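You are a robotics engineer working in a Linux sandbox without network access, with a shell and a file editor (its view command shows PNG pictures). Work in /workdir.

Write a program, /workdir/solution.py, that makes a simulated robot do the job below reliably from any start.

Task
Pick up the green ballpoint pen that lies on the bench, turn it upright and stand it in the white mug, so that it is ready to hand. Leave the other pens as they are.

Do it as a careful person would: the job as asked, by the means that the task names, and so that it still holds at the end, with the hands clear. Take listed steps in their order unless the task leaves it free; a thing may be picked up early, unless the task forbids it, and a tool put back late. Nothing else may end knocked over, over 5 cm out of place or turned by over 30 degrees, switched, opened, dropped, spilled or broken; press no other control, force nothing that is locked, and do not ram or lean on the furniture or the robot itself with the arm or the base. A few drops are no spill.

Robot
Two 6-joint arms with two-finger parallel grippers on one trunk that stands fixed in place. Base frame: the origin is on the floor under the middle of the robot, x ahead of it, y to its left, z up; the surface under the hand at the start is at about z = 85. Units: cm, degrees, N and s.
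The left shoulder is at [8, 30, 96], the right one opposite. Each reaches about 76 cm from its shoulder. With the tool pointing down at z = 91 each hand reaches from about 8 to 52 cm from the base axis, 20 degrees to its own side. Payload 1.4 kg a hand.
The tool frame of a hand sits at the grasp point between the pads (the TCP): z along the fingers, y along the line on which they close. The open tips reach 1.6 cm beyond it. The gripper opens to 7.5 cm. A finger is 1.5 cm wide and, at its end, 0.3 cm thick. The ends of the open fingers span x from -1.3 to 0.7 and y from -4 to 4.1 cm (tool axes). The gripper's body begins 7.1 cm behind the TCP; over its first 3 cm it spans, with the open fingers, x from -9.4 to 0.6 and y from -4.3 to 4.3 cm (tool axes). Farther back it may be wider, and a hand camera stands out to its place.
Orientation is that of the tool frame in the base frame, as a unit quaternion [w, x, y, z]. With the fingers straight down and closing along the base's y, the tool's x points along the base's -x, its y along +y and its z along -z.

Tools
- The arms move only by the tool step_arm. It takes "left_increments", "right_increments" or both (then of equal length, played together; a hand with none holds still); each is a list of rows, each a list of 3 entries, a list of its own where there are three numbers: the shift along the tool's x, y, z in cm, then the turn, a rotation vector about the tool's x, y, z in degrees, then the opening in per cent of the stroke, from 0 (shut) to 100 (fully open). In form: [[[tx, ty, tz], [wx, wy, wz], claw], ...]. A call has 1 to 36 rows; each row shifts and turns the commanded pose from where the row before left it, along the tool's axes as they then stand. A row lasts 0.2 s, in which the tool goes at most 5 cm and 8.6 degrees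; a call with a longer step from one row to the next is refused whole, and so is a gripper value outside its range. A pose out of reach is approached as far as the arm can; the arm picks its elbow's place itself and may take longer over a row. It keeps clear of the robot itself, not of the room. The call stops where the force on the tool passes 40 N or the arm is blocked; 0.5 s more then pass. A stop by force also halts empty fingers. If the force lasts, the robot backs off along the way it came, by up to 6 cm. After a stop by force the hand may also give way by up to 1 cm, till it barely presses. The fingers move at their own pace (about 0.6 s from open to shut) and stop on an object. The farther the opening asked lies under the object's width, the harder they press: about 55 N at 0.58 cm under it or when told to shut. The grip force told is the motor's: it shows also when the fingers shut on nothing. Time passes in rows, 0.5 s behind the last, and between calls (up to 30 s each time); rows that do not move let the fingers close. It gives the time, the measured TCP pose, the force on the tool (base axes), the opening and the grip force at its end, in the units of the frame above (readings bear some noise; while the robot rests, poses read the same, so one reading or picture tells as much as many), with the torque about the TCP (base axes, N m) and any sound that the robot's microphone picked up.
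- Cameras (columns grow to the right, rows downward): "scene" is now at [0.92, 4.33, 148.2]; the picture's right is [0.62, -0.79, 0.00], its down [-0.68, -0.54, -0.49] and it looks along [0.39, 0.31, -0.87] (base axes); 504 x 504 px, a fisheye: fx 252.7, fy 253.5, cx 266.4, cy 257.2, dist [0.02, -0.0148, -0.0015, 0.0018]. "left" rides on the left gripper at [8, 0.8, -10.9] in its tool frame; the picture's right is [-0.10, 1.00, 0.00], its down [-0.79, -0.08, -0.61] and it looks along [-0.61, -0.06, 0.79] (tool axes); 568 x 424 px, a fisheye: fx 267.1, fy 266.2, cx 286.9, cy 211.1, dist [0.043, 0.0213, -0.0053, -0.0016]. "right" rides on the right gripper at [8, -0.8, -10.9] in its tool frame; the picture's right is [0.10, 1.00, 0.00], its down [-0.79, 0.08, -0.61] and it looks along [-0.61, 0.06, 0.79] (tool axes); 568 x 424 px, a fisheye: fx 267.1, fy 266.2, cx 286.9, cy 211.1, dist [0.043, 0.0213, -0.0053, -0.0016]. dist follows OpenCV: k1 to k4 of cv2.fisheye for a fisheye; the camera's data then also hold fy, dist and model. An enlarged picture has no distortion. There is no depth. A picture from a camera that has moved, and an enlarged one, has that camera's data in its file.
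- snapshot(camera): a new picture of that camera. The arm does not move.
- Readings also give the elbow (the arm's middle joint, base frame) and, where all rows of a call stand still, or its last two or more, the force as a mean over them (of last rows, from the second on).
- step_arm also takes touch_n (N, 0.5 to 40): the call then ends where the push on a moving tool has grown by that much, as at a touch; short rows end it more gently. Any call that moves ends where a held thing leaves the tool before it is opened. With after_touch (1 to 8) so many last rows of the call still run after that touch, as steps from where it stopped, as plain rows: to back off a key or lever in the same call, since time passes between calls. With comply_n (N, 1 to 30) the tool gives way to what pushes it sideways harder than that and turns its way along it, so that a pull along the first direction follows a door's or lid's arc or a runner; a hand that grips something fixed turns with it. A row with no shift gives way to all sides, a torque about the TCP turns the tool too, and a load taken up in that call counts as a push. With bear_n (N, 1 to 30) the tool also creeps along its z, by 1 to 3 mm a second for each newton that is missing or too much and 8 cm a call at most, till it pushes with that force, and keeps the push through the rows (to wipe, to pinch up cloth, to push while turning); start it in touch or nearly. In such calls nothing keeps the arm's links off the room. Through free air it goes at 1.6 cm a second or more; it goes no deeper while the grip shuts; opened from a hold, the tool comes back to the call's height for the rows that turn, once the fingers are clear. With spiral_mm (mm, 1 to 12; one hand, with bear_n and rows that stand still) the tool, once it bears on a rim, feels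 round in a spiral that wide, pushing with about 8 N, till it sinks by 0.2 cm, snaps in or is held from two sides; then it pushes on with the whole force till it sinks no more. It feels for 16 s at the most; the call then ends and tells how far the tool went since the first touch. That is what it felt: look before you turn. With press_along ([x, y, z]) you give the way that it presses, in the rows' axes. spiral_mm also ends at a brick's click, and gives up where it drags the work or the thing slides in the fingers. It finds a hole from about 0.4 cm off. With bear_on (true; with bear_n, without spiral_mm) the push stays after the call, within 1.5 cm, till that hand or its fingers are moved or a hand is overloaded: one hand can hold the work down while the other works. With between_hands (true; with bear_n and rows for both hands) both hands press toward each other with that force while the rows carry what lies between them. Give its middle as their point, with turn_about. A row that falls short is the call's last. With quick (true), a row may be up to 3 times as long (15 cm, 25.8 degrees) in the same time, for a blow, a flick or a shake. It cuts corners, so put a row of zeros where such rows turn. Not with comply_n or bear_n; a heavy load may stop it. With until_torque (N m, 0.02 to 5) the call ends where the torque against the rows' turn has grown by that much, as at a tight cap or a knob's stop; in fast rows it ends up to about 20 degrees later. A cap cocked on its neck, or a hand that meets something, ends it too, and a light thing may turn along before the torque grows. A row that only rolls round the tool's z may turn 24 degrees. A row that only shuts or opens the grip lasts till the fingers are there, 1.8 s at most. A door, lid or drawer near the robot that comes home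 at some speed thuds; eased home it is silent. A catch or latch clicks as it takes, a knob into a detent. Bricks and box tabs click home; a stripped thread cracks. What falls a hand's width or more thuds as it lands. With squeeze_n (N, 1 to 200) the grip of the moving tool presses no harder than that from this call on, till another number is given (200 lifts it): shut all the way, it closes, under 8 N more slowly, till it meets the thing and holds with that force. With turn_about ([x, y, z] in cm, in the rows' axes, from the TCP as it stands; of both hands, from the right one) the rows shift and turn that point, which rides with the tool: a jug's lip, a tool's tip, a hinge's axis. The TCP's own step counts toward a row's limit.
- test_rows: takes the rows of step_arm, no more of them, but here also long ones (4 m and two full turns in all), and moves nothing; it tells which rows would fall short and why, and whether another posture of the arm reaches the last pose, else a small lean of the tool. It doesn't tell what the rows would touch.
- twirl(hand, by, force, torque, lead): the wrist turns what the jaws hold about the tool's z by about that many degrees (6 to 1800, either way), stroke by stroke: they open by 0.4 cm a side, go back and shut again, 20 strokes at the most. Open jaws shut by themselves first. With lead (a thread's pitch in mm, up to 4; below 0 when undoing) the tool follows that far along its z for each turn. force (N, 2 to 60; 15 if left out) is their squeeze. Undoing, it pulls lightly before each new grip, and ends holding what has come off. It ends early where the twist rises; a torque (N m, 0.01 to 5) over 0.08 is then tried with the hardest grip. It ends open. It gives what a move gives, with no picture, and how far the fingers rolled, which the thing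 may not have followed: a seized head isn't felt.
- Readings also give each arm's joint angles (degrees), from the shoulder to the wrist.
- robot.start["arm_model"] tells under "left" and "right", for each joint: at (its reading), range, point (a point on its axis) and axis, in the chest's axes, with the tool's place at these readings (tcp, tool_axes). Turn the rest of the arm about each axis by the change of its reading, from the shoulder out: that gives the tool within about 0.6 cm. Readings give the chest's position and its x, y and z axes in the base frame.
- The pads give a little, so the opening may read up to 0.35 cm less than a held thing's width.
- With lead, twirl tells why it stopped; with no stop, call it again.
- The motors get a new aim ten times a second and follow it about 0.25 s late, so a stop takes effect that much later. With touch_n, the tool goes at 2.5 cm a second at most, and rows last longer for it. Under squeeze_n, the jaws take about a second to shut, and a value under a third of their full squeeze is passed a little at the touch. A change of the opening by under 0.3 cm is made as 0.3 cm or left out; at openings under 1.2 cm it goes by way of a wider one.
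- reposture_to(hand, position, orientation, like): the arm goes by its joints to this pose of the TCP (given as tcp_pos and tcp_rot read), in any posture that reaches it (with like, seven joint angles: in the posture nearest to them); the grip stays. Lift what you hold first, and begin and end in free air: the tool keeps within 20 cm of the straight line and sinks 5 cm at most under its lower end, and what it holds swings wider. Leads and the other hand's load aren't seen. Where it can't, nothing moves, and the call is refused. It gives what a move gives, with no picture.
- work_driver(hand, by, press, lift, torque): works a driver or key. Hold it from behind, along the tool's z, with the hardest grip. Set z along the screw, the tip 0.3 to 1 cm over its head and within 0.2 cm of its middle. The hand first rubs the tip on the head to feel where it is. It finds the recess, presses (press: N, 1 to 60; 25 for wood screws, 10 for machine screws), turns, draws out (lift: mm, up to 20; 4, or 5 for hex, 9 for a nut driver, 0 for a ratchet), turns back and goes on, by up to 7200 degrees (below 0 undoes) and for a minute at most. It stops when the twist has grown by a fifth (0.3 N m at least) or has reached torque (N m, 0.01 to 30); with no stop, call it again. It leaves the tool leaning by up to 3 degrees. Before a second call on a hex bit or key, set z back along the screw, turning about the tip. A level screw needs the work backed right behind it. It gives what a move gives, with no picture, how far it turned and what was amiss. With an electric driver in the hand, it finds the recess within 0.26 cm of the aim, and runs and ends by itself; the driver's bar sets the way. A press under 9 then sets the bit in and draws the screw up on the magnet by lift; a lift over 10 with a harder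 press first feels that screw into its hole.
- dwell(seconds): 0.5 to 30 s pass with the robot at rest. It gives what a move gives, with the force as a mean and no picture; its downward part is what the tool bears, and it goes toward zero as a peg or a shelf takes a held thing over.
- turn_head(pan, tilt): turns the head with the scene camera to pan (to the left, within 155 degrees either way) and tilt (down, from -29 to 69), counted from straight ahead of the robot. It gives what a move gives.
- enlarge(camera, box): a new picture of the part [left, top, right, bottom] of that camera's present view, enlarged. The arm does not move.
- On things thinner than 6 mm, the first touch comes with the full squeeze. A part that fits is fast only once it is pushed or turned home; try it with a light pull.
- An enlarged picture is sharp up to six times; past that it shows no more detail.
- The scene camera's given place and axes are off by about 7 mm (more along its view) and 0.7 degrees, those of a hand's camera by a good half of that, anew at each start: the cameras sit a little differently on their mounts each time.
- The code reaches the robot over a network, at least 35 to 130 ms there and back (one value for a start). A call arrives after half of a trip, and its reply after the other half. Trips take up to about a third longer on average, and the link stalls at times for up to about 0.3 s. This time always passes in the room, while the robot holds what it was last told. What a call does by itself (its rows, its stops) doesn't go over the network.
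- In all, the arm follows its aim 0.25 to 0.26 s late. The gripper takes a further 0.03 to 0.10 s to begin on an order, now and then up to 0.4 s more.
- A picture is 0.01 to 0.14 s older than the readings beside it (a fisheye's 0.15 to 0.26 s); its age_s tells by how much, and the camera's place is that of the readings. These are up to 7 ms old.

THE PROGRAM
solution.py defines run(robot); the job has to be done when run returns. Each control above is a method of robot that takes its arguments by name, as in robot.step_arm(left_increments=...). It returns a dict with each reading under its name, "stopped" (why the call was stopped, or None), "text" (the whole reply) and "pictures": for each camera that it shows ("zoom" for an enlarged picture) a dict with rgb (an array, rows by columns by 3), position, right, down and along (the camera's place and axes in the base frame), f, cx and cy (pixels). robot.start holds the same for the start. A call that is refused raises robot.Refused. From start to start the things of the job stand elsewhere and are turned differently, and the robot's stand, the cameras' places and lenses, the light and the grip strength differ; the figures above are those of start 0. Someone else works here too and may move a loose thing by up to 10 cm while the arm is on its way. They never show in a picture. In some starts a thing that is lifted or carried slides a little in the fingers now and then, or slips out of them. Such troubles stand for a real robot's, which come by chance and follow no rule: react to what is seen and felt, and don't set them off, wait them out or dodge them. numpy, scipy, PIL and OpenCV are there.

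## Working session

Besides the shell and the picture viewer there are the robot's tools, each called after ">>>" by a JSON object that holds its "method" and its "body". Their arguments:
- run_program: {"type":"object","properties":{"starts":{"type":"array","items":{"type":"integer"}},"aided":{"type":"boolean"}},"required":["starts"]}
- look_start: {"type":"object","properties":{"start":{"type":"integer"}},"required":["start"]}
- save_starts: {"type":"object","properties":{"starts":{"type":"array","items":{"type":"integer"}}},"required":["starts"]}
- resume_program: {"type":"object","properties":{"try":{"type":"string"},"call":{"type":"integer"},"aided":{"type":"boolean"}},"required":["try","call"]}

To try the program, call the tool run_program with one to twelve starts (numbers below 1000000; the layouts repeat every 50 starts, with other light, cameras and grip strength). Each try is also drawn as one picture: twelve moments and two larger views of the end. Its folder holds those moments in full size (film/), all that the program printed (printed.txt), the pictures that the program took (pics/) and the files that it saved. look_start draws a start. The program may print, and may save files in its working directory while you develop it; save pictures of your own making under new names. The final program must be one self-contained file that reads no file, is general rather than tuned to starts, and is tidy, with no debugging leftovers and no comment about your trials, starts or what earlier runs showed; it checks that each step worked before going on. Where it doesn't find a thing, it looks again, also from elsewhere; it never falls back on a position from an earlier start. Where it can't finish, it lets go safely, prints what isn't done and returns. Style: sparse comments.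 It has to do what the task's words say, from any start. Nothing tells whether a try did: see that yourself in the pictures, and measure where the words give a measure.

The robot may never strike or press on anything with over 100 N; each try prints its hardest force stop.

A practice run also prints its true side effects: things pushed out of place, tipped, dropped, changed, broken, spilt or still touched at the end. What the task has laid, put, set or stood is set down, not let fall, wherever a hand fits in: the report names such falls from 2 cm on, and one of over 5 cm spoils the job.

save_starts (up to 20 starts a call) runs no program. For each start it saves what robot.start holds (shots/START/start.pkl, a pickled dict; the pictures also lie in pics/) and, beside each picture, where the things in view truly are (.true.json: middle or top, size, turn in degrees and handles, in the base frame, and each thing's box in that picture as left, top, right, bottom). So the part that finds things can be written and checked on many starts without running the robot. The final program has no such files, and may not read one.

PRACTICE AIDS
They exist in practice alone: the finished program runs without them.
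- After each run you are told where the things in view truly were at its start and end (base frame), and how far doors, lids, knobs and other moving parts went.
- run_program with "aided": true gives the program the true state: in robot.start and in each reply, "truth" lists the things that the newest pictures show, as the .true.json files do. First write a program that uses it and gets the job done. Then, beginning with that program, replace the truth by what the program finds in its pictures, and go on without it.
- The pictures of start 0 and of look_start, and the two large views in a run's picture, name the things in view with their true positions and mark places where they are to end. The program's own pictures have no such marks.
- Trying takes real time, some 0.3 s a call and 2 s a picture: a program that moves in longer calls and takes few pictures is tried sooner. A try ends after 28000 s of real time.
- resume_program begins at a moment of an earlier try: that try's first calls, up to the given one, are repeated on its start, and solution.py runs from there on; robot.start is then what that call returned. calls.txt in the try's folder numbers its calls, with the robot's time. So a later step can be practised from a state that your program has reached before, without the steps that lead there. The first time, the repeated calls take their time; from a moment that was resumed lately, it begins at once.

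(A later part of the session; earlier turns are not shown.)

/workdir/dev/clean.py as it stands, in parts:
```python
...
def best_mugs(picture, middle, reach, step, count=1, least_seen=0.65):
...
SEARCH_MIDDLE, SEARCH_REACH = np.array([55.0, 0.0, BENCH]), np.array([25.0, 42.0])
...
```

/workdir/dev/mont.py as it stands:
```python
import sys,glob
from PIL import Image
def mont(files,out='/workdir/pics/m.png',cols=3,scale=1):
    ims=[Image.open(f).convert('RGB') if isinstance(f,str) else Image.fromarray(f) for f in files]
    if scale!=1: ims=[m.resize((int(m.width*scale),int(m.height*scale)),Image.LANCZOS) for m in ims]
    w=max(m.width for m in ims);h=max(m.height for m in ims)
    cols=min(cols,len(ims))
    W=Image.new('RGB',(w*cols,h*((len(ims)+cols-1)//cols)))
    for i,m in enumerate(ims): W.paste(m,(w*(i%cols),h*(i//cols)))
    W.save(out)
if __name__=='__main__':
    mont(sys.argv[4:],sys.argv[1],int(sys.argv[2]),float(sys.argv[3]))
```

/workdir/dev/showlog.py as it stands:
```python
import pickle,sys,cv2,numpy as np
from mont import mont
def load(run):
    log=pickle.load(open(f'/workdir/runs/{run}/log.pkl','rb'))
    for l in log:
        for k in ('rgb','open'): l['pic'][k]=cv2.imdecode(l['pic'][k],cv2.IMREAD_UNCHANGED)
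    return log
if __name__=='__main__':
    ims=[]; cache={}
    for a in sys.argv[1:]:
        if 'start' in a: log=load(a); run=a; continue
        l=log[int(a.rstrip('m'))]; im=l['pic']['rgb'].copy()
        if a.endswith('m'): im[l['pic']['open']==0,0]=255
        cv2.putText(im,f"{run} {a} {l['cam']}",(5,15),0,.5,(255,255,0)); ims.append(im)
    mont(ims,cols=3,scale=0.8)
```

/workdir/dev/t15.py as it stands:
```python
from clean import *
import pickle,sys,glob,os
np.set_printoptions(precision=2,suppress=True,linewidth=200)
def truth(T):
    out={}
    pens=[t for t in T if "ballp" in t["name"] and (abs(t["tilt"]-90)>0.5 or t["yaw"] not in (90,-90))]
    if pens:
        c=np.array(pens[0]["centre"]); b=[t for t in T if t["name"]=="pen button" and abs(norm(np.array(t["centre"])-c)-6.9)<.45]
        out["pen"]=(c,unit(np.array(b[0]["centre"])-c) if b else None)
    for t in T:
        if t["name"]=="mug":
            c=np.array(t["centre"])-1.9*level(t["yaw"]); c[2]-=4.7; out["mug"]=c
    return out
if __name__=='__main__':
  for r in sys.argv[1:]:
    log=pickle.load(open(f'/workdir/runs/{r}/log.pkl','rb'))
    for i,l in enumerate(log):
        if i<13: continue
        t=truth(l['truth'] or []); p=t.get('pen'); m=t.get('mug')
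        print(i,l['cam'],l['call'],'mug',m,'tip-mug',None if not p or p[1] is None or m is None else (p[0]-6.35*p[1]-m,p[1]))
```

```bash
cd /workdir/dev && cat p4_motion.py p5_job.py
```

```text
# ---------------------------------------------------------------- motion

STILL = (np.zeros(3), np.zeros(3))


class Arms:
    """Moves that always start from the measured pose, so that errors don't add up."""

    def __init__(self, robot):
        self.robot = robot
        self.state = dict(robot.start)
        self.opening = {hand: STROKE for hand in SIDE}

    def note(self, reply):
        self.state.update(reply)
        return reply["stopped"]

    def pose(self, hand):
        w, x, y, z = self.state[hand + "_tcp_rot"]
        return np.array(self.state[hand + "_tcp_pos"], float), Rotation.from_quat([x, y, z, w]).as_matrix()

    def width(self, hand):
        return self.state[hand + "_gripper_width"]

    def balls(self, hand):
        return arm_balls(hand, joints_for(hand, *self.pose(hand)), self.width(hand))

    def play(self, hand, rows, **options):
        claw = float(np.clip(100 * self.opening[hand] / STROKE, 0, 100))
        rows = [[[float(v) for v in shift], [float(v) for v in spin], claw] for shift, spin in rows]
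        for i in range(0, len(rows), 36):
            stopped = self.note(self.robot.step_arm(**{hand + "_increments": rows[i:i + 36]}, **options))
            if stopped:
                return stopped
        return None

    def follow(self, hand, positions, rotations, pace=2.5, **options):
        """Go through the poses, at most pace cm a row, with a soft start and end."""
        p, R = self.pose(hand)
        positions, rotations = np.vstack([p, positions]), np.concatenate([R[None], rotations])
        effort = np.maximum(norm(np.diff(positions, axis=0)) / pace, turn_size(rotations[1:], rotations[:-1]) / 6.0)
        marks = np.r_[0, np.cumsum(effort + 1e-6)]
        count = int(np.ceil(marks[-1])) + (2 if marks[-1] > 1 else 0)
        steps = np.ones(count)
        steps[[0, -1]] = 0.4
        poses = [(p, R)]
        for t in np.cumsum(steps) / steps.sum() * marks[-1]:
            i = min(int(np.searchsorted(marks, t)), len(marks) - 1)
            share = (t - marks[i - 1]) / (marks[i] - marks[i - 1])
            spin = Rotation.from_matrix(rotations[i - 1].T @ rotations[i]).as_rotvec()
            poses.append((positions[i - 1] + share * (positions[i] - positions[i - 1]),
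                          rotations[i - 1] @ Rotation.from_rotvec(share * spin).as_matrix()))
        rows = [(A.T @ (b - a), Rotation.from_matrix(A.T @ B).as_rotvec(degrees=True))
                for (a, A), (b, B) in zip(poses, poses[1:])]
        return self.play(hand, rows, **options)

    def glide(self, hand, p, R=None, **options):
        R = self.pose(hand)[1] if R is None else R
        return self.follow(hand, np.array([p]), np.array([R]), **options)

    def shift(self, hand, by, **options):
        return self.glide(hand, self.pose(hand)[0] + by, **options)

    def settle(self, hand, p, R, within=0.25):
        for _ in range(3):
            now, facing = self.pose(hand)
            if norm(p - now) < within and turn_size(R, facing) < 1.5:
                break
            stopped = self.glide(hand, p, R, pace=1.2)
            if stopped:
                return stopped
        return None

    def set_opening(self, hand, opening, **options):
        self.opening[hand] = opening
        return self.play(hand, [STILL] * 2, **options)


# ---------------------------------------------------------------- the job

SEARCH_MIDDLE, SEARCH_REACH = np.array([55.0, 0.0, BENCH]), np.array([25.0, 42.0])
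SEARCH_CORNERS = SEARCH_MIDDLE + np.array([[-19, -42, 0], [-19, 42, 0], [23, -42, 10], [23, 42, 10]])
IN_MUG = object()
USUAL_HOLD = Pen(FINGER_PAD + UPRIGHT_GRASP[0] * aim(0, 66).T @ -UP, aim(0, 66).T @ UP)


def between_pads(held):
    """A pen in the tool's axes, moved into the plane in which the fingers meet."""
    return Pen(held.tip * [1, 0, 1], unit(held.axis * [1, 0, 1]))


class Job:
    def __init__(self, robot):
        self.arms = Arms(robot)
        self.eyes = Eyes(robot, self.arms)
        self.room = None
        self.held = {}

    # ------------------------------------------------------------ looking

    def find_mug_near(self, camera, centre, least_seen=0.65):
        picture = self.eyes.look(camera, centre + np.array([[0, 0, 2], [0, 0, 8]]), 10.0)
        centre, _ = best_mugs(picture, centre, 2.4, 0.15, least_seen=least_seen)[0]
        centre, score = best_mugs(picture, centre, 0.2, 0.04, least_seen=least_seen)[0]
        return Mug(centre, find_handles(picture, centre), score) if score > 0.52 else None

    def find_mug(self, camera, middle=SEARCH_MIDDLE, reach=SEARCH_REACH):
        rims = best_mugs(self.eyes.look(camera, SEARCH_CORNERS, 0.0), middle, reach, 0.3, count=3)
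        mugs = [self.find_mug_near(camera, centre) for centre, score in rims if score > max(0.35, 0.75 * rims[0][1])]
        return max(filter(None, mugs), key=lambda mug: mug.score, default=None)

    def find_pen(self, camera):
        picture = self.eyes.look(camera, SEARCH_CORNERS, 0.0)
        places = [at_height(picture, patch.mean(0), BENCH + 1.0) for patch in green_patches(picture, 0.1)]
        places = [p for p in places if np.all(np.abs(p - SEARCH_MIDDLE)[:2] < SEARCH_REACH + 4)]
        for place in places[:4]:
            for pen in lying_pens(self.eyes.look(camera, place[None], 12.0)):
                if distance_to_pen(pen, place) < 4.0:
                    return pen
        return None

    def search(self, find, name):
        """Look with the head, then from the sides with the cameras of the free hands."""
        for pan in (0, 15):
            self.eyes.turn_head(pan)
            found = find("scene")
            if found is not None:
                return found
        for hand in SIDE:
            found = None if hand in self.held else find(hand)
            if found is not None:
                return found
        raise Setback(f"the {name} is nowhere to be seen")

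    def mug_stayed(self):
        """Whether the mug stands where it stood, as far as the arms let it be seen."""
        known = self.room.mug
        mug = self.find_mug_near("scene", known.centre, least_seen=0.33)
        if mug is None or norm(mug.centre - known.centre) > 1.0:
            mug = self.find_mug("scene", known.centre, 12.0)
        if mug is not None:
            stayed = norm(mug.centre - known.centre) <= 1.0
            self.room.mug = known if stayed else mug
            return stayed
        rim = known.centre + MUG_HEIGHT * UP + MUG_RADIUS * level(np.arange(0, 360, 20))
        eye = self.eyes.view("scene")["position"]
        hidden = [min(sight_gap(eye, point[None], *self.arms.balls(hand)) for hand in SIDE) < 0.5 for point in rim]
        if np.mean(hidden) < 0.3:
            raise Setback("the mug has gone from its place")
        return True

    def see_pen(self, camera, guess, slack, swing, sure_end=0):
        picture = self.eyes.look(camera, pen_ends(guess), 1.0 + 2.0 * np.max(slack))
        return locate_pen(picture, guess, slack, swing, sure_end)

    def pen_in(self, hand):
        return pen_to_base(self.held[hand], *self.arms.pose(hand))

    def see_held(self, hand):
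        """Measure anew how the pen sits in the hand; tells how far its tip has shifted."""
        before = self.held[hand]
        for slack, swing in ((1.0, 0.1), (3.0, 0.4)):
            pen = self.see_pen(hand, self.pen_in(hand), slack, swing)
            held = pen and pen_to_tool(pen, *self.arms.pose(hand))
            if held and distance_to_pen(held, FINGER_PAD) < 2.0:
                self.held[hand] = between_pads(held)
                break
        return norm(self.held[hand].tip - before.tip)

    def see_tip(self, hand, guess):
        """Where the tip is in relation to the mug, as the head and the free hand see it."""
        pen, eyes, tips = self.pen_in(hand)._replace(tip=guess), [], []
        for camera in ("scene", OTHER[hand]):
            points = np.vstack([pen_ends(pen), self.room.mug.centre + MUG_HEIGHT * UP])
            picture = self.eyes.look(camera, points, 5.0 if camera == "scene" else 11.0)
            if camera != "scene":
                picture = aimed_by_mug(picture, self.room.mug)
            seen = picture and locate_pen(picture, pen, 1.5, 0.07)
            if seen:
                eyes.append(picture["position"])
                tips.append(seen.tip)
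        if not tips:
            raise Setback("the pen can't be made out over the mug")
        return nearest_to_lines(eyes, tips, guess)

    def pen_stands_in_mug(self, camera):
        mug = self.room.mug if camera == "scene" else self.find_mug(camera)
        if mug is None:
            return False
        return green_in_mug(self.eyes.look(camera, mug.centre[None] + MUG_HEIGHT * UP, 8.0), mug) > 0.5

    def find_pen_anywhere(self, camera):
        if self.room is not None and self.pen_stands_in_mug(camera):
            return IN_MUG
        return self.find_pen(camera)

    # ------------------------------------------------------------ moving

    def check(self, stopped=None):
        for hand in list(self.held):
            if self.arms.width(hand) < 0.4:
                del self.held[hand]
                raise Setback("the pen slipped out of the fingers")
        if stopped:
            raise Setback(f"a move was stopped ({stopped})")

    def move(self, hand, p, R):
        self.check(self.arms.settle(hand, p, R))

    def travel(self, hand, p, R):
        opening = max(self.arms.opening[hand], self.arms.width(hand))
        route = plan_route(self.room, hand, self.arms.pose(hand), (p, R), opening,
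                           self.held.get(hand), self.arms.balls(OTHER[hand]))
        if route is None:
            raise Setback(f"no free way for the {hand} arm")
        self.check(self.arms.follow(hand, *pose_for(hand, route[1:]), pace=3.0))
        self.move(hand, p, R)

    def back_off(self, hand, back, up=0.0):
        p, R = self.arms.pose(hand)
        self.move(hand, p - back * R[:, 2] + up * UP, R)

    def park(self, hand):
        """Out of the head's view of the work; a held pen stays over the bench, a free hand looks on."""
        if hand in self.held:
            p, R = np.array([self.room.work_x - 2, 33 * SIDE[hand], BENCH + 25]), aim(0, 55)
        else:
            p, R = np.array([44, 31 * SIDE[hand], BENCH + 30]), aim(-42 * SIDE[hand], 50)
        now, facing = self.arms.pose(hand)
        if self.room is None:
            raised = np.r_[now[:2], max(now[2], BENCH + 14)]
            self.check(self.arms.follow(hand, np.array([raised, p]), np.array([facing, R])))
        elif norm(now - p) > 3:
            self.travel(hand, p, R)

    def touch_down(self, hand):
        """Sink with a light push until something bears the hand."""
        for _ in range(3):
            p, R = self.arms.pose(hand)
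            self.check(self.arms.play(hand, [STILL] * 10, bear_n=2, press_along=(R.T @ -UP).tolist()))
            if p[2] - self.arms.pose(hand)[0][2] < 2.3:
                return
        raise Setback("nothing was felt under the hand")

    def grip(self, hand, pen):
        self.arms.set_opening(hand, 0.0)
        if not 0.55 < self.arms.width(hand) < 1.7:
            return False
        self.held[hand] = between_pads(pen_to_tool(pen, *self.arms.pose(hand)))
        return True

    def release(self, hand, back, up=0.0):
        self.held.pop(hand, None)
        self.arms.set_opening(hand, PICK_OPENING)
        self.back_off(hand, back, up)

    # ------------------------------------------------------------ steps

    def upright_pose(self, hand, held):
        return plan_upright(self.room, hand, held, self.eyes.view("scene")["position"])

    def choose_pick(self, pen):
        plans = []
        for hand in SIDE:
            for places, last, cost in ((TIP_HALF, OTHER[hand], 0), (BUTTON_HALF, hand, 5)):
                plan = plan_pick(self.room, pen, hand, places)
                if plan is not None and self.upright_pose(last, USUAL_HOLD) is not None:
                    plans.append((plan[0] - cost, hand, *plan[1:]))
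        if not plans:
            raise Setback("no hand can get at the pen")
        return max(plans, key=lambda plan: plan[0])[1:]

    def pick_up(self, pen):
        hand, place, planned = self.choose_pick(pen)
        first = pen

        def grasp():
            R = turn(UP, heading(pen.axis) - heading(first.axis)) @ planned
            return pen_point(pen, place) - R @ FINGERTIP_PAD, R

        def seen_again(reach):
            seen = self.see_pen(hand, pen, np.array([reach, reach, 1.0]), np.array([0.15, 0.15, 0.08]))
            if seen is None or distance_to_pen(seen, pen_point(pen, place)) > 1.5 * reach \
                    or angle_between(seen.axis, first.axis) > 15:
                raise Setback("the pen is not where it lay")
            return seen

        self.arms.opening[hand] = PICK_OPENING
        p, R = grasp()
        self.travel(hand, above_grasp(p, R), R)
        pen = seen_again(2.0)
        if not self.mug_stayed():
            raise Setback("the mug has been moved")
        self.allow_for(0.5 * (pen_point(first, place) - pen_point(pen, place)) * [1, 1, 0])

        for _ in range(3):
            p, R = grasp()
            self.move(hand, p + 2.0 * UP, R)
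            pen = seen_again(1.0)
            p, R = grasp()
            self.move(hand, p + 1.8 * UP, R)
            self.touch_down(hand)
            pen = seen_again(1.0)
            miss = pen_point(pen_to_tool(pen, *self.arms.pose(hand)), place) - FINGERTIP_PAD
            if abs(miss[1]) < 0.9 and norm(miss) < 1.8 and self.grip(hand, pen):
                p, R = self.arms.pose(hand)
                self.move(hand, p + [-2.0, 0.0, 4.0], R)
                return
            self.release(hand, 0.0, 3.0)
        raise Setback("the fingers did not get hold of the pen")

    def allow_for(self, error):
        """Bring the head's view of the room into line with what a hand has seen."""
        self.eyes.scene_error = self.eyes.scene_error + error
        self.room.shift(-error)

    def pass_on(self, giver, grasp):
        taker = OTHER[giver]
        plan = plan_handover(self.room, giver, self.held[giver], self.arms.pose(giver)[1], grasp)
        if plan is None:
            return self.lay_down(giver)
        self.travel(giver, *plan[:2])
        first = pen = self.pen_in(giver)

        def pose(back):
            R = align(first.axis, pen.axis) @ plan[2]
            return pen_point(pen, grasp[0]) - R @ FINGER_PAD - back * R[:, 2], R

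        sure_end = int(grasp[0] > PEN_LENGTH / 2)
        self.arms.opening[taker] = TAKE_OPENING
        self.travel(taker, *pose(TAKE_BACK))
        pen = self.see_pen(taker, first, 2.0, 0.12, sure_end) or self.see_pen(taker, first, 5.0, 0.5, sure_end)
        if pen is None:
            raise Setback("the offered pen can't be made out")
        if norm(pen_point(pen, grasp[0]) - pen_point(first, grasp[0])) > 6.0 or angle_between(pen.axis, first.axis) > 20:
            self.held[giver] = between_pads(pen_to_tool(pen, *self.arms.pose(giver)))
            raise Setback("the pen has slid in the fingers")

        self.move(taker, *pose(TAKE_BACK - 1.0))
        for back in (3.5, 0.0, 0.0, 0.0):
            self.move(taker, *pose(back))
            pen = self.see_pen(taker, pen, 1.0, 0.05, sure_end) or pen
            if norm(pose(0.0)[0] - self.arms.pose(taker)[0]) < 0.6:
                break
        if not self.grip(taker, pen):
            self.release(taker, TAKE_BACK)
            raise Setback("the other hand missed the pen")
        self.release(giver, 4.0)
        self.park(giver)

    def lay_down(self, hand):
        pose = plan_lay(self.room, hand, self.held[hand])
        if pose is None:
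            raise Setback("there is no place to lay the pen down")
        p, R = pose
        self.travel(hand, p + 6 * UP, R)
        self.move(hand, p + 2 * UP, R)
        self.touch_down(hand)
        self.release(hand, 0.0, 6.0)

    def stand_in_mug(self, hand):
        def pose(height):
            held = self.held[hand]
            return tip_place(self.room.mug, R @ held.axis, height) - R @ held.tip - error, R

        error, R = SAG, self.upright_pose(hand, self.held[hand])
        self.travel(hand, *pose(MUG_HEIGHT + HOVER))
        if not self.mug_stayed() or self.see_held(hand) > 1.5:
            return
        for height in (MUG_HEIGHT + 2.5, MUG_HEIGHT + 1.5):
            tip = self.pen_in(hand).tip
            error = self.see_tip(hand, tip + error) - tip
            self.move(hand, *pose(height))
        if not self.mug_stayed():
            return self.back_off(hand, 0.0, HOVER)

        self.move(hand, *pose(MUG_FLOOR + 2.0))
        self.touch_down(hand)
        depth = BENCH + MUG_HEIGHT - (self.pen_in(hand).tip + error)[2]
        if depth < 5.5 or not self.mug_stayed():
            self.back_off(hand, 0.0, depth + HOVER)
            raise Setback("the pen did not reach the bottom of the mug")
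        self.release(hand, 0.0, 7.0)

    def carry_on(self):
        """Take the pen a step further, from the hand that holds it."""
        hand, held = next(iter(self.held.items()))
        self.mug_stayed()
        near_tip = place_on_pen(held, FINGER_PAD) < 7.4
        if not near_tip:
            self.see_held(hand)
        if not near_tip and self.upright_pose(hand, self.held[hand]) is not None:
            self.stand_in_mug(hand)
        elif self.upright_pose(OTHER[hand] if near_tip else hand, USUAL_HOLD) is not None:
            self.pass_on(hand, UPRIGHT_GRASP if near_tip else PASSING_GRASP)
        else:
            self.lay_down(hand)

    def attempt(self):
        """Tells whether the pen stands in the mug; if it doesn't, sets about it."""
        if len(self.held) == 2:
            self.release(next(iter(self.held)), 4.0)
        for hand in sorted(SIDE, key=lambda hand: hand in self.held):
            self.park(hand)
        mug = self.search(self.find_mug, "white mug")
        if self.room is not None:
            self.room.mug = mug
        if not self.held:
            pen = self.search(self.find_pen_anywhere, "green pen")
            if pen is IN_MUG:
                return True
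            self.room = self.room or Room(mug, pen)
            self.room.clutter = find_clutter(self.eyes.look("scene", SEARCH_CORNERS, 0.0), self.room.bench_points())
            self.pick_up(pen)
        for _ in range(8):
            if self.held:
                self.carry_on()
        return False

    def let_go(self):
        for hand in list(self.held):
            for step in (self.lay_down, self.park):
                try:
                    step(hand)
                except Setback:
                    pass


def run(robot):
    job, trouble = Job(robot), "it was not seen there"
    for _ in range(10):
        try:
            if job.attempt():
                print("The green pen stands in the white mug.")
                return
        except (Setback, robot.Refused) as setback:
            trouble = setback
            print(f"Starting afresh: {trouble}.")
    job.let_go()
    print(f"Not done: the green pen does not stand in the white mug; {trouble}.")
```

```bash
cd /workdir/dev && cat t14.py t17.py debug.py exp4.py ed.py lib.py; ls /workdir /workdir/tries 2>/dev/null | head -60
```

```text
from clean import *
from showlog import load
import glob,re,sys,os
rows=[]
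for d in sorted(sum([glob.glob(f'/workdir/runs/{r}_*') for r in sys.argv[1:]],[])):
    log=load(os.path.basename(d))
    for l in open(d+'/trace.txt'):
        m=re.search(r'find_mug_near scene \[(.*?)\] -> (.*?) \| true \(\[(.*?)\].* pic (\d+)',l)
        if not m: continue
        c=np.array(m[1].split(),float); t=np.array(m[3].split(),float); pic=log[int(m[4])]['pic']
        b,_=best_rims(pic,c,2.4,.15,least_seen=.33)[0]; b,s=best_rims(pic,b,.2,.04,least_seen=.33)[0]
        seen=visible(pic,project(pic,c+MUG_HEIGHT*UP+3.7*level(np.arange(0,360,10)))).mean()
        rows.append((s,os.path.basename(d),m[4],norm(b-c).round(2),norm(b-t).round(1),round(seen,2)))
rows.sort()
for r in rows[:30]: print(r)
print(len(rows))
import glob,re,sys,os,numpy as np
def vec(s): return np.array(s.split(),float)
for d in sorted(sum([glob.glob(f'/workdir/runs/{r}_*') for r in sys.argv[1:]],[])):
    T=open(d+'/trace.txt').read()
    held=re.findall(r'see_held \w+ -> ([\d.]+)',T)
    pre=[]
    for blk in T.split('> pass_on')[1:]:
        m=re.search(r'see_pen \w+ Pen\(c \[(.*?)\] ax \[(.*?)\]\) -> Pen\(c \[(.*?)\] ax \[(.*?)\]\)',blk)
        if m:
            a,b=vec(m[2]),vec(m[4]); dd=vec(m[3])-vec(m[1])
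            pre.append('%.1f (along %.1f) %.0fdeg'%(np.linalg.norm(dd),dd@a,np.degrees(np.arccos(min(1,a@b/np.linalg.norm(a)/np.linalg.norm(b))))))
    al=re.findall(r'aimed: .*?\(\[(.*?)\]\)\)|aimed: (None)',T)
    sc=re.findall(r'Mug\(.*?\] ([\d.]+)\)',T)
    print(os.path.basename(d),'held',held,'pre',pre,'aimed',[a or b for a,b in al],'mug',sc[:1],re.findall(r'! attempt (.*)',T),'moved' if 'mug_stayed -> False' in T else '', 'nolocate' if 'locate: none' in T else '')


# ================= development harness (not part of the final program)
import pickle, functools, time
np.set_printoptions(precision=2, suppress=True, linewidth=200)
_run = run
LOG, TRACE, LAST = [], [], {}


def _say(*a):
    TRACE.append(" ".join(str(x) for x in a).replace("array", "").replace("np.float64", ""))


def _truth():
    T = LAST.get("truth") or []
    out = {}
    pens = [t for t in T if "ballp" in t["name"] and (abs(t["tilt"] - 90) > 0.5 or t["yaw"] not in (90, -90))]
    if pens:
        c = np.array(pens[0]["centre"])
        b = [t for t in T if t["name"] == "pen button" and abs(norm(np.array(t["centre"]) - c) - 6.9) < .45]
        out["pen"] = (c, unit(np.array(b[0]["centre"]) - c) if b else None)
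    for t in T:
        if t["name"] == "mug":
            c = np.array(t["centre"]) - 1.9 * level(t["yaw"]); c[2] -= 4.7
            out["mug"] = (c, t["yaw"])
    return out


class _Proxy:
    def __init__(self, robot):
        self.r = robot
        self.start, self.Refused = robot.start, robot.Refused
        self.n = 0

    def __getattr__(self, name):
        f = getattr(self.r, name)

        def call(**kw):
            self.n += 1
            reply = f(**kw)
            if "truth" in reply and name == "enlarge":
                LAST["truth"] = reply["truth"]
            if reply.get("stopped"):
                _say("      STOPPED", self.n, reply["stopped"], "|", reply["text"][:400])
            elif name == "step_arm" and "sound" in reply["text"].lower():
                _say("      SOUND", self.n, [l for l in reply["text"].split("\n") if "sound" in l.lower()])
            return reply
        return call


def _show(v):
    if isinstance(v, Pen):
        return "Pen(c %s ax %s)" % (pen_point(v, 6.35), v.axis)
    if isinstance(v, Mug):
        return "Mug(%s %s %.2f)" % (v.centre[:2], heading(v.handles)[:4].round(), v.score)
    if isinstance(v, np.ndarray) and v.shape == (3, 3):
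        return "R(z %s y %s)" % (v[:, 2], v[:, 1])
    if isinstance(v, tuple):
        return "(" + ", ".join(_show(x) for x in v) + ")"
    if callable(v):
        return ""
    return str(round(v, 2)) if isinstance(v, float) else str(v)


DEPTH = [0]


def _wrap(name, before=False, truth=None):
    f = getattr(Job, name)

    def g(self, *a, **k):
        pad = "  " * DEPTH[0]
        if before:
            _say(pad + ">", name, *[_show(x) for x in a], "call", self.arms.robot.n, "t", self.arms.state.get("clock"))
        DEPTH[0] += 1
        try:
            r = f(self, *a, **k)
        except Setback as e:
            _say(pad + "!", name, e)
            raise
        finally:
            DEPTH[0] -= 1
        if name in ("move", "touch_down", "grip", "release"):
            h = a[0]; s = self.arms.state
            _say(pad + name, h, self.arms.pose(h)[0], "err %s" % (self.arms.pose(h)[0] - a[1]) if name == "move" else "", "w", s[h + "_gripper_width"], "F", s[h + "_ft_force"], _show(self.held.get(h, "")) if name == "grip" else "", "call", self.arms.robot.n)
        elif not before:
            _say(pad + name, *[_show(x) for x in a[:2]], "->", _show(r), "| true", _show(_truth().get(truth)) if truth else "", "pic", len(LOG) - 1)
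        return r
    setattr(Job, name, g)


for _n in ("attempt", "pick_up", "pass_on", "stand_in_mug", "lay_down", "park", "travel"):
    _wrap(_n, True)
for _n in ("move", "touch_down", "grip", "release", "choose_pick", "see_held", "mug_stayed", "pen_stands_in_mug"):
    _wrap(_n)
_wrap("see_tip", truth="pen"); _wrap("see_pen", truth="pen"); _wrap("find_pen", truth="pen"); _wrap("find_mug_near", truth="mug")
_look = Eyes.look


def _look2(self, camera, points, margin):
    pic = _look(self, camera, points, margin)
    small = dict(pic, rgb=cv2.imencode(".png", pic["rgb"])[1], open=cv2.imencode(".png", pic["open"])[1])
    LOG.append(dict(cam=camera, pic=small, truth=LAST.get("truth"), call=self.robot.n,
                    state={k: v for k, v in self.arms.state.items() if k not in ("pictures", "truth", "arm_model")}))
    return pic


Eyes.look = _look2
_locate = locate_pen


def locate_pen(picture, guess, slack, swing, sure_end=0):
    LOG[-1]["locate"] = (tuple(guess), slack, swing, sure_end)
    r = _locate(picture, guess, slack, swing, sure_end)
    if DEPTH[0] and TRACE and r is None:
        _say("        locate: none, pic", len(LOG) - 1)
    return r


_aimed = aimed_by_mug


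def aimed_by_mug(picture, mug):
    LOG[-1]["aimed"] = mug.centre
    t = time.process_time()
    r = _aimed(picture, mug)
    _say("        aimed:", r and ((r["cx"] - picture["cx"]) / r["f"] * 57.3, (r["cy"] - picture["cy"]) / r["f"] * 57.3, mug_scores(r, mug.centre[None], 0.65)), "pic", len(LOG) - 1, "cpu", time.process_time() - t)
    return r


def run(robot):
    try:
        _run(_Proxy(robot))
    finally:
        pickle.dump(LOG, open("log.pkl", "wb"))
        open("trace.txt", "w").write("\n".join(TRACE) + "\n")


# drop the pen once during a carry, to try the recovery
_follow = Arms.follow
DROP = {}


def _follow2(self, hand, positions, rotations, **k):
    if not DROP:
        rng = np.random.default_rng(int(abs(self.robot.start["left_tcp_pos"][0] * 1000 + self.robot.start["right_ft_force"][0] * 77 + self.robot.start["pictures"]["scene"]["f"] * 100)))
        DROP.update(n=int(rng.integers(0, 2)), share=rng.uniform(0.1, 0.9))
    if self.opening[hand] == 0 and self.width(hand) > 0.5 and len(positions) > 3:
        DROP["n"] -= 1
        if DROP["n"] == -1:
            i = max(1, int(len(positions) * DROP["share"]))
            _follow(self, hand, positions[:i], rotations[:i], **k)
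            _say("      DROP", hand, self.pose(hand)[0])
            self.set_opening(hand, 2.5); self.set_opening(hand, 0.0)
            return _follow(self, hand, positions[i:], rotations[i:], **k)
    return _follow(self, hand, positions, rotations, **k)


Arms.follow = _follow2
def sub(f,a,b):
    s=open(f).read(); assert s.count(a)==1,(f,a,s.count(a)); open(f,'w').write(s.replace(a,b))
def between(f,a,b,new):
    s=open(f).read(); assert s.count(a)==1,(f,a,s.count(a)); i=s.index(a); j=s.index(b,i+1); open(f,'w').write(s[:i]+new+s[j:])
import numpy as np, cv2, pickle, json
from scipy.spatial.transform import Rotation as Rot
def proj(p, P):
    d = np.asarray(P, float) - np.array(p['position'])
    x,y,z = d @ np.array(p['right']), d @ np.array(p['down']), d @ np.array(p['along'])
    if 'dist' not in p:
        return np.stack([p['cx']+p['f']*x/z, p['cy']+p.get('fy',p['f'])*y/z],-1)
    r = np.hypot(x,y)+1e-12; th = np.arctan2(r, z); k = p['dist']
    td = th*(1+k[0]*th**2+k[1]*th**4+k[2]*th**6+k[3]*th**8)
    return np.stack([p['cx']+p['f']*td*x/r, p['cy']+p['fy']*td*y/r],-1)
def pose(r, h):
    q = r[h+'_tcp_rot']
    return np.array(r[h+'_tcp_pos']), Rot.from_quat([q[1],q[2],q[3],q[0]]).as_matrix()
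D = np.diag([-1.,1,-1])
def ori(yaw, tilt, roll=0):
    return Rot.from_euler('z', yaw, degrees=True).as_matrix() @ Rot.from_euler('y', -tilt, degrees=True).as_matrix() @ D @ Rot.from_euler('z', roll, degrees=True).as_matrix()
def rect(pic, o, u, v, ur, vr, s=20):
    U,V=np.meshgrid(np.arange(ur[0],ur[1],1/s),np.arange(vr[0],vr[1],1/s))
    P=o+U[...,None]*u+V[...,None]*v
    m=proj(pic,P).astype(np.float32)
    return cv2.remap(pic['rgb'],m[...,0],m[...,1],cv2.INTER_CUBIC)
/workdir:
dev
pics
runs
shots
solution.py
start0
```

```bash
cd /workdir/dev && ls ../runs | tr '\n' ' '; sed -i 's/best_rims/best_mugs/g' t14.py && time python t14.py 013 015 016
```

```text
002_start1 005_start0 006_start0 007_start1 008_start1 009_start11 009_start14 009_start18 009_start19 009_start2 009_start20 009_start24 009_start3 009_start31 009_start34 009_start4 009_start5 010_start1 010_start4 011_start0 011_start2 011_start3 011_start5 011_start6 011_start7 011_start8 011_start9 012_start10 012_start12 012_start13 012_start8 013_start15 013_start16 013_start17 013_start21 013_start22 013_start23 013_start25 013_start26 013_start27 013_start28 014_start23 015_start29 015_start30 015_start32 015_start33 015_start35 015_start36 015_start37 015_start38 015_start39 015_start40 015_start41 015_start42 016_start43 016_start44 016_start45 016_start46 016_start47 016_start48 (np.float64(0.3414783023148185), '015_start37', '15', np.float64(0.61), np.float64(1.7), np.float64(0.0))
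(np.float64(0.35760981406150766), '016_start44', '28', np.float64(0.06), np.float64(10.4), np.float64(1.0))
(np.float64(0.3866518736314261), '016_start47', '26', np.float64(0.94), np.float64(8.3), np.float64(0.58))
(np.float64(0.39883978887761046), '015_start37', '17', np.float64(2.42), np.float64(7.9), np.float64(0.67))
(np.float64(0.4259763494958573), '015_start36', '26', np.float64(2.49), np.float64(2.8), np.float64(0.83))
(np.float64(0.4261235581760072), '016_start47', '24', np.float64(2.29), np.float64(2.2), np.float64(0.0))
(np.float64(0.46514004800445585), '016_start44', '24', np.float64(2.36), np.float64(1.0), np.float64(0.08))
(np.float64(0.4823326101398463), '016_start44', '26', np.float64(0.23), np.float64(10.4), np.float64(0.61))
(np.float64(0.5461926975252239), '015_start36', '24', np.float64(0.2), np.float64(1.5), np.float64(0.11))
(np.float64(0.6215860417958066), '015_start39', '22', np.float64(0.56), np.float64(0.8), np.float64(0.11))
(np.float64(0.6414730797425434), '015_start37', '26', np.float64(0.04), np.float64(1.1), np.float64(0.36))
(np.float64(0.643325363061146), '015_start33', '13', np.float64(0.47), np.float64(0.5), np.float64(0.58))
(np.float64(0.6668726196449407), '015_start29', '24', np.float64(0.21), np.float64(0.3), np.float64(1.0))
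(np.float64(0.6687902153672534), '016_start43', '33', np.float64(0.12), np.float64(0.5), np.float64(0.61))
(np.float64(0.6753100670234491), '016_start46', '37', np.float64(0.09), np.float64(1.0), np.float64(0.81))
(np.float64(0.6795096729112386), '016_start44', '31', np.float64(0.0), np.float64(1.6), np.float64(1.0))
(np.float64(0.6844341161111973), '016_start44', '30', np.float64(0.11), np.float64(1.6), np.float64(1.0))
(np.float64(0.6933017036604664), '016_start44', '39', np.float64(0.17), np.float64(1.7), np.float64(1.0))
(np.float64(0.6960134096287741), '015_start35', '21', np.float64(0.11), np.float64(0.5), np.float64(1.0))
(np.float64(0.6961694438767199), '015_start42', '22', np.float64(0.07), np.float64(0.6), np.float64(0.64))
(np.float64(0.6973047231807515), '015_start30', '13', np.float64(0.08), np.float64(0.5), np.float64(0.53))
(np.float64(0.7008879528706442), '016_start45', '37', np.float64(0.0), np.float64(0.6), np.float64(0.69))
(np.float64(0.7012433971862255), '015_start35', '24', np.float64(0.49), np.float64(0.5), np.float64(1.0))
(np.float64(0.7125777832977478), '016_start46', '6', np.float64(0.15), np.float64(2.9), np.float64(1.0))
(np.float64(0.7145839031554746), '015_start35', '15', np.float64(0.11), np.float64(0.5), np.float64(1.0))
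(np.float64(0.7161732895095223), '016_start44', '42', np.float64(0.09), np.float64(1.8), np.float64(1.0))
(np.float64(0.7172432173340959), '016_start44', '33', np.float64(0.19), np.float64(1.8), np.float64(1.0))
(np.float64(0.7185521273052299), '015_start33', '22', np.float64(0.47), np.float64(0.4), np.float64(0.53))
(np.float64(0.720315643569547), '015_start39', '13', np.float64(0.07), np.float64(1.4), np.float64(0.78))
(np.float64(0.7205553295345504), '015_start36', '23', np.float64(0.04), np.float64(1.6), np.float64(0.92))
174
real	0m12.103s
user	0m12.061s
sys	0m0.136s
```

```bash
cd /workdir/dev && cat t19.py t20.py showlog.py summ.py
```

```text
import glob,sys,os
exec(open('p1_geom.py').read()+open('p2_vision.py').read()+open('p2b_pen.py').read())
from showlog import load
np.set_printoptions(precision=2,suppress=True,linewidth=220)
for d in sorted(sum([glob.glob(f'../runs/{a}*') for a in sys.argv[1:]],[])):
    run=d.split('/')[-1]; L=load(run); row=[]
    for k,l in enumerate(L[:30]):
        if 'locate' not in l: continue
        g,slack,swing,sure=l['locate']; g=Pen(*g); pic=l['pic']
        if 'aimed' in l: pic=aimed_by_mug(pic,Mug(l['aimed'],None,0))
        sheet=Sheet(pic,g); F=sorted([(*sheet.fit(e,gg,slack,swing,sure),e,sheet.ends_sharply(e,gg)) for e,gg in sheet.bands(1.0+2.5*min(np.max(slack),2.5),min(0.1+2.5*np.max(swing),0.8))],key=lambda f:f[0])
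        if not F: row.append(f"{k}:none"); continue
        m,p,e,sh=F[0]
        if not sh[sure] or m>20 or (np.max(slack)<=1 and norm(pen_point(p,7)-pen_point(g,7))>0.7): row.append(f"{k}{l['cam'][0]}:m{m:.0f} len{np.ptp(e):.1f} {sh.astype(int)} d{(pen_point(p,7)-pen_point(g,7))@g.axis:.1f}/{norm(pen_point(p,7)-pen_point(g,7)):.1f} |")
    print(run,' '.join(row))
import glob,sys,os,re,pickle,time
from clean import *
from showlog import load
from t15 import truth
np.set_printoptions(precision=2,suppress=True,linewidth=220)
for d in sorted(sum([glob.glob(f'../runs/{a}*') for a in sys.argv[1:]],[])):
    run=d.split('/')[-1]; L=load(run)
    t=time.process_time(); G=best_mugs(L[0]['pic'],SEARCH_MIDDLE,SEARCH_REACH,0.3,3); t=time.process_time()-t
    c,_=best_mugs(L[1]['pic'],G[0][0],2.4,.15)[0]; c,s=best_mugs(L[1]['pic'],c,.2,.04)[0]
    out=[]
    for i,l in enumerate(L):
        if 'aimed' in l:
            mug=Mug(l['aimed'],None,0); pic=aimed_by_mug(l['pic'],mug)
            if pic is None: out.append('None'); continue
            g=Pen(*L[i-1]['locate'][0]); a=locate_pen(L[i-1]['pic'],g,1.5,.07); b=locate_pen(pic,g,1.5,.07)
            out.append('%.2f'%mug_scores(pic,mug.centre[None])[0])
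            if a and b:
                tip=nearest_to_lines([L[i-1]['pic']['position'],pic['position']],[a.tip,b.tip],g.tip); T=truth(l['truth'] or [])
                if 'pen' in T and T['pen'][1] is not None: out.append((tip-mug.centre-(T['pen'][0]-6.35*T['pen'][1]-T['mug'])).round(1))
            else: out.append('nopen')
    print(run,'global',np.array([g[1] for g in G]),'%.1fs'%t,'near %.2f'%s,'| side',*out)
import pickle,sys,cv2,numpy as np
from mont import mont
def load(run):
    log=pickle.load(open(f'/workdir/runs/{run}/log.pkl','rb'))
    for l in log:
        for k in ('rgb','open'): l['pic'][k]=cv2.imdecode(l['pic'][k],cv2.IMREAD_UNCHANGED)
    return log
if __name__=='__main__':
    ims=[]; cache={}
    for a in sys.argv[1:]:
        if 'start' in a: log=load(a); run=a; continue
        l=log[int(a.rstrip('m'))]; im=l['pic']['rgb'].copy()
        if a.endswith('m'): im[l['pic']['open']==0,0]=255
        cv2.putText(im,f"{run} {a} {l['cam']}",(5,15),0,.5,(255,255,0)); ims.append(im)
    mont(ims,cols=3,scale=0.8)
import sys,glob,re,os
for d in sorted(glob.glob(f'/workdir/runs/{sys.argv[1]}_*'),key=lambda d:int(d.split('start')[1])):
    T=open(d+'/trace.txt').read().split('\n')
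    print('==',os.path.basename(d))
    for l in T:
        if re.search(sys.argv[2],l): print('  ',l.strip()[:230])
```

```bash
cd /workdir/dev && python showlog.py 015_start37 15m 26m 015_start36 24m 26 015_start29 24 016_start44 26 && python summ.py 015 'find_mug_near|mug_stayed' | sed -n '/start36/,/start38/p'
```

```text
== 015_start36
   find_mug_near scene [42.6 13.5 85. ] -> Mug([42.49 13.5 ] [-12.  -9.] 0.73) | true ([41.13 12.73 85.  ], -10.0) pic 1
   find_mug_near scene [42.49 13.5  85.  ] -> Mug([42.49 13.5 ] [-9.] 0.74) | true ([41.13 12.73 85.  ], -10.0) pic 6
   mug_stayed -> True | true  pic 6
   find_mug_near scene [42.07 13.94 85.  ] -> Mug([42.07 13.94] [-9.] 0.73) | true ([41.13 12.73 85.  ], -10.0) pic 9
   mug_stayed -> True | true  pic 9
   find_mug_near scene [42.07 13.94 85.  ] -> Mug([42.07 13.83] [0. 3. 6. 9.] 0.87) | true ([41.13 12.73 85.  ], -10.0) pic 15
   mug_stayed -> True | true  pic 15
   find_mug_near scene [42.07 13.94 85.  ] -> Mug([42.11 14.02] [-15. -12.] 0.67) | true ([41.13 12.73 85.  ], -10.0) pic 17
   mug_stayed -> True | true  pic 17
   find_mug_near scene [42.07 13.94 85.  ] -> Mug([42.07 13.98] [0. 3. 6. 9.] 0.66) | true ([41.13 12.73 85.  ], -10.0) pic 23
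   mug_stayed -> True | true  pic 23
   find_mug_near scene [42.07 13.94 85.  ] -> None | true ([41.13 12.63 85.1 ], -10.0) pic 24
   find_mug_near scene [36.37 11.54 85.  ] -> None | true ([41.13 12.63 85.1 ], -10.0) pic 26
   mug_stayed -> True | true  pic 26
   find_mug_near scene [42.  14.1 85. ] -> Mug([42.   13.99] [-18. -15.] 0.67) | true ([41.03 12.73 85.  ], -10.0) pic 28
== 015_start37
   find_mug_near scene [62.4 14.4 85. ] -> Mug([62.25 14.36] [-156. -153.] 0.96) | true ([59.84 12.97 85.  ], -156.0) pic 1
   find_mug_near scene [62.25 14.36 85.  ] -> Mug([62.25 14.36] [-156.] 0.97) | true ([59.84 12.97 85.  ], -156.0) pic 6
   mug_stayed -> True | true  pic 6
   find_mug_near scene [60.7  13.67 85.  ] -> Mug([60.7  13.67] [-156. -153.] 0.97) | true ([59.84 12.97 85.  ], -156.0) pic 9
   mug_stayed -> True | true  pic 9
   find_mug_near scene [60.7  13.67 85.  ] -> None | true ([59.84 12.97 85.  ], -156.0) pic 15
   find_mug_near scene [50.5   9.47 85.  ] -> None | true ([59.84 12.97 85.  ], -156.0) pic 17
   mug_stayed -> True | true  pic 17
   find_mug_near scene [60.7  13.67 85.  ] -> Mug([60.7  13.63] [-156. -153.] 0.89) | true ([59.84 12.97 85.  ], -156.0) pic 19
   mug_stayed -> True | true  pic 19
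   find_mug_near scene [60.7  13.67 85.  ] -> Mug([60.66 13.71] [-156. -153.] 0.80) | true ([59.84 12.97 85.  ], -156.0) pic 25
   mug_stayed -> True | true  pic 25
   find_mug_near scene [60.7  13.67 85.  ] -> Mug([60.7  13.67] [0. 3. 6. 9.] 0.59) | true ([59.84 12.97 85.  ], -156.0) pic 26
   mug_stayed -> True | true  pic 26
   find_mug_near scene [60.9 13.8 85. ] -> Mug([60.94 13.8 ] [-153.] 0.75) | true ([60.01 13.03 85.  ], -154.0) pic 28
== 015_start38
```

View /workdir/pics/m.png

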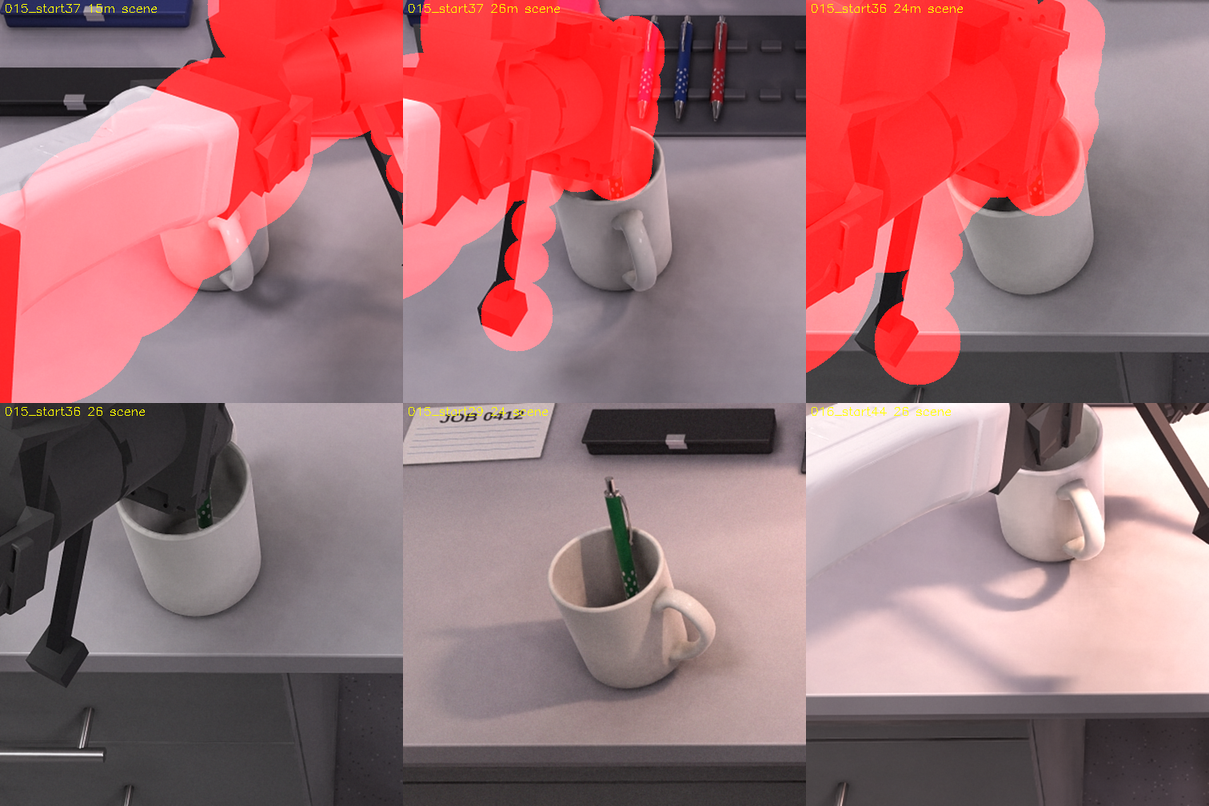

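```bash
cd /workdir/dev && cat > t21.py <<'E'
import glob,sys,os
from clean import *
from showlog import load
np.set_printoptions(precision=2,suppress=True,linewidth=220)
for d in sorted(sum([glob.glob(f'../runs/{a}*') for a in sys.argv[1:]],[])):
    run=d.split('/')[-1]; L=load(run); pic=L[0]['pic']
    G=best_mugs(pic,SEARCH_MIDDLE,SEARCH_REACH,0.3,3); out=[]
    for c,s in G:
        c2,_=best_mugs(pic,c,2.4,.15)[0]; c2,s2=best_mugs(pic,c2,.2,.04)[0]
        out.append('%s %.2f->%.2f'%(c2[:2].round(),s,s2))
    print(run,*out,sep=' | ')
E
python t21.py 013 015 016
```

```text
013_start15 | [58. 16.] 0.91->0.92 | [ 75. -40.] 0.49->0.51 | [ 75. -35.] 0.46->0.48
013_start16 | [57.  7.] 0.84->0.86 | [ 74. -39.] 0.50->0.51 | [ 75. -34.] 0.44->0.46
013_start17 | [51.  6.] 0.79->0.79 | [ 74. -32.] 0.50->0.51 | [72. 18.] 0.47->0.48
013_start21 | [51.  4.] 0.87->0.90 | [ 75. -35.] 0.50->0.52 | [ 75. -40.] 0.45->0.49
013_start22 | [62. 18.] 0.76->0.82 | [ 36. -42.] 0.47->0.47 | [75.  5.] 0.45->0.47
013_start23 | [56.  6.] 0.83->0.85 | [ 78. -36.] 0.51->0.52 | [72.  4.] 0.51->0.51
013_start25 | [58.  6.] 0.76->0.78 | [ 74. -39.] 0.47->0.49 | [ 74. -35.] 0.44->0.46
013_start26 | [54.  8.] 0.77->0.85 | [ 80. -36.] 0.43->0.47 | [77. 17.] 0.43->0.43
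013_start27 | [53. 12.] 0.76->0.77 | [78. 20.] 0.47->0.48 | [76. 11.] 0.44->0.44
013_start28 | [58.  3.] 0.87->0.90 | [ 74. -34.] 0.49->0.51 | [ 74. -30.] 0.47->0.47
015_start29 | [54. 25.] 0.74->0.76 | [78. 18.] 0.48->0.48 | [76.  9.] 0.45->0.45
015_start30 | [50.  8.] 0.83->0.88 | [ 75. -35.] 0.51->0.52 | [ 75. -30.] 0.47->0.48
015_start32 | [48. 18.] 0.83->0.84 | [ 75. -40.] 0.48->0.50 | [ 75. -36.] 0.46->0.50
015_start33 | [52. 10.] 0.77->0.80 | [ 71. -30.] 0.48->0.50 | [ 80. -22.] 0.46->0.47
015_start35 | [64.  4.] 0.70->0.74 | [73.  6.] 0.48->0.50 | [80. 15.] 0.45->0.46
015_start36 | [43. 14.] 0.75->0.79 | [ 73. -37.] 0.43->0.44 | [39. 12.] 0.43->0.44
015_start37 | [62. 14.] 0.82->0.82 | [80. 20.] 0.47->0.49 | [77.  3.] 0.43->0.43
015_start38 | [42.  3.] 0.89->0.89 | [ 71. -36.] 0.50->0.50 | [ 71. -31.] 0.46->0.47
015_start39 | [59. 10.] 0.81->0.84 | [ 80. -35.] 0.51->0.51 | [ 80. -30.] 0.46->0.48
015_start40 | [62. 13.] 0.90->0.90 | [ 75. -36.] 0.50->0.52 | [ 75. -31.] 0.47->0.48
015_start41 | [55. 24.] 0.79->0.84 | [ 75. -32.] 0.48->0.49 | [73. 18.] 0.47->0.48
015_start42 | [47. 11.] 0.91->0.93 | [ 74. -35.] 0.48->0.49 | [ 74. -40.] 0.47->0.48
016_start43 | [54.  5.] 0.89->0.93 | [ 76. -40.] 0.51->0.52 | [ 75. -35.] 0.47->0.49
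016_start44 | [62.  8.] 0.63->0.66 | [80. 15.] 0.43->0.44 | [ 38. -41.] 0.42->0.45
016_start45 | [44.  9.] 0.81->0.84 | [ 75. -41.] 0.48->0.48 | [ 75. -35.] 0.48->0.48
016_start46 | [51.  0.] 0.73->0.77 | [ 72. -36.] 0.47->0.50 | [ 72. -31.] 0.45->0.46
016_start47 | [63.  8.] 0.81->0.86 | [ 80. -40.] 0.48->0.51 | [ 80. -35.] 0.48->0.48
016_start48 | [47.  2.] 0.82->0.91 | [ 73. -35.] 0.48->0.50 | [ 73. -40.] 0.48->0.48
```

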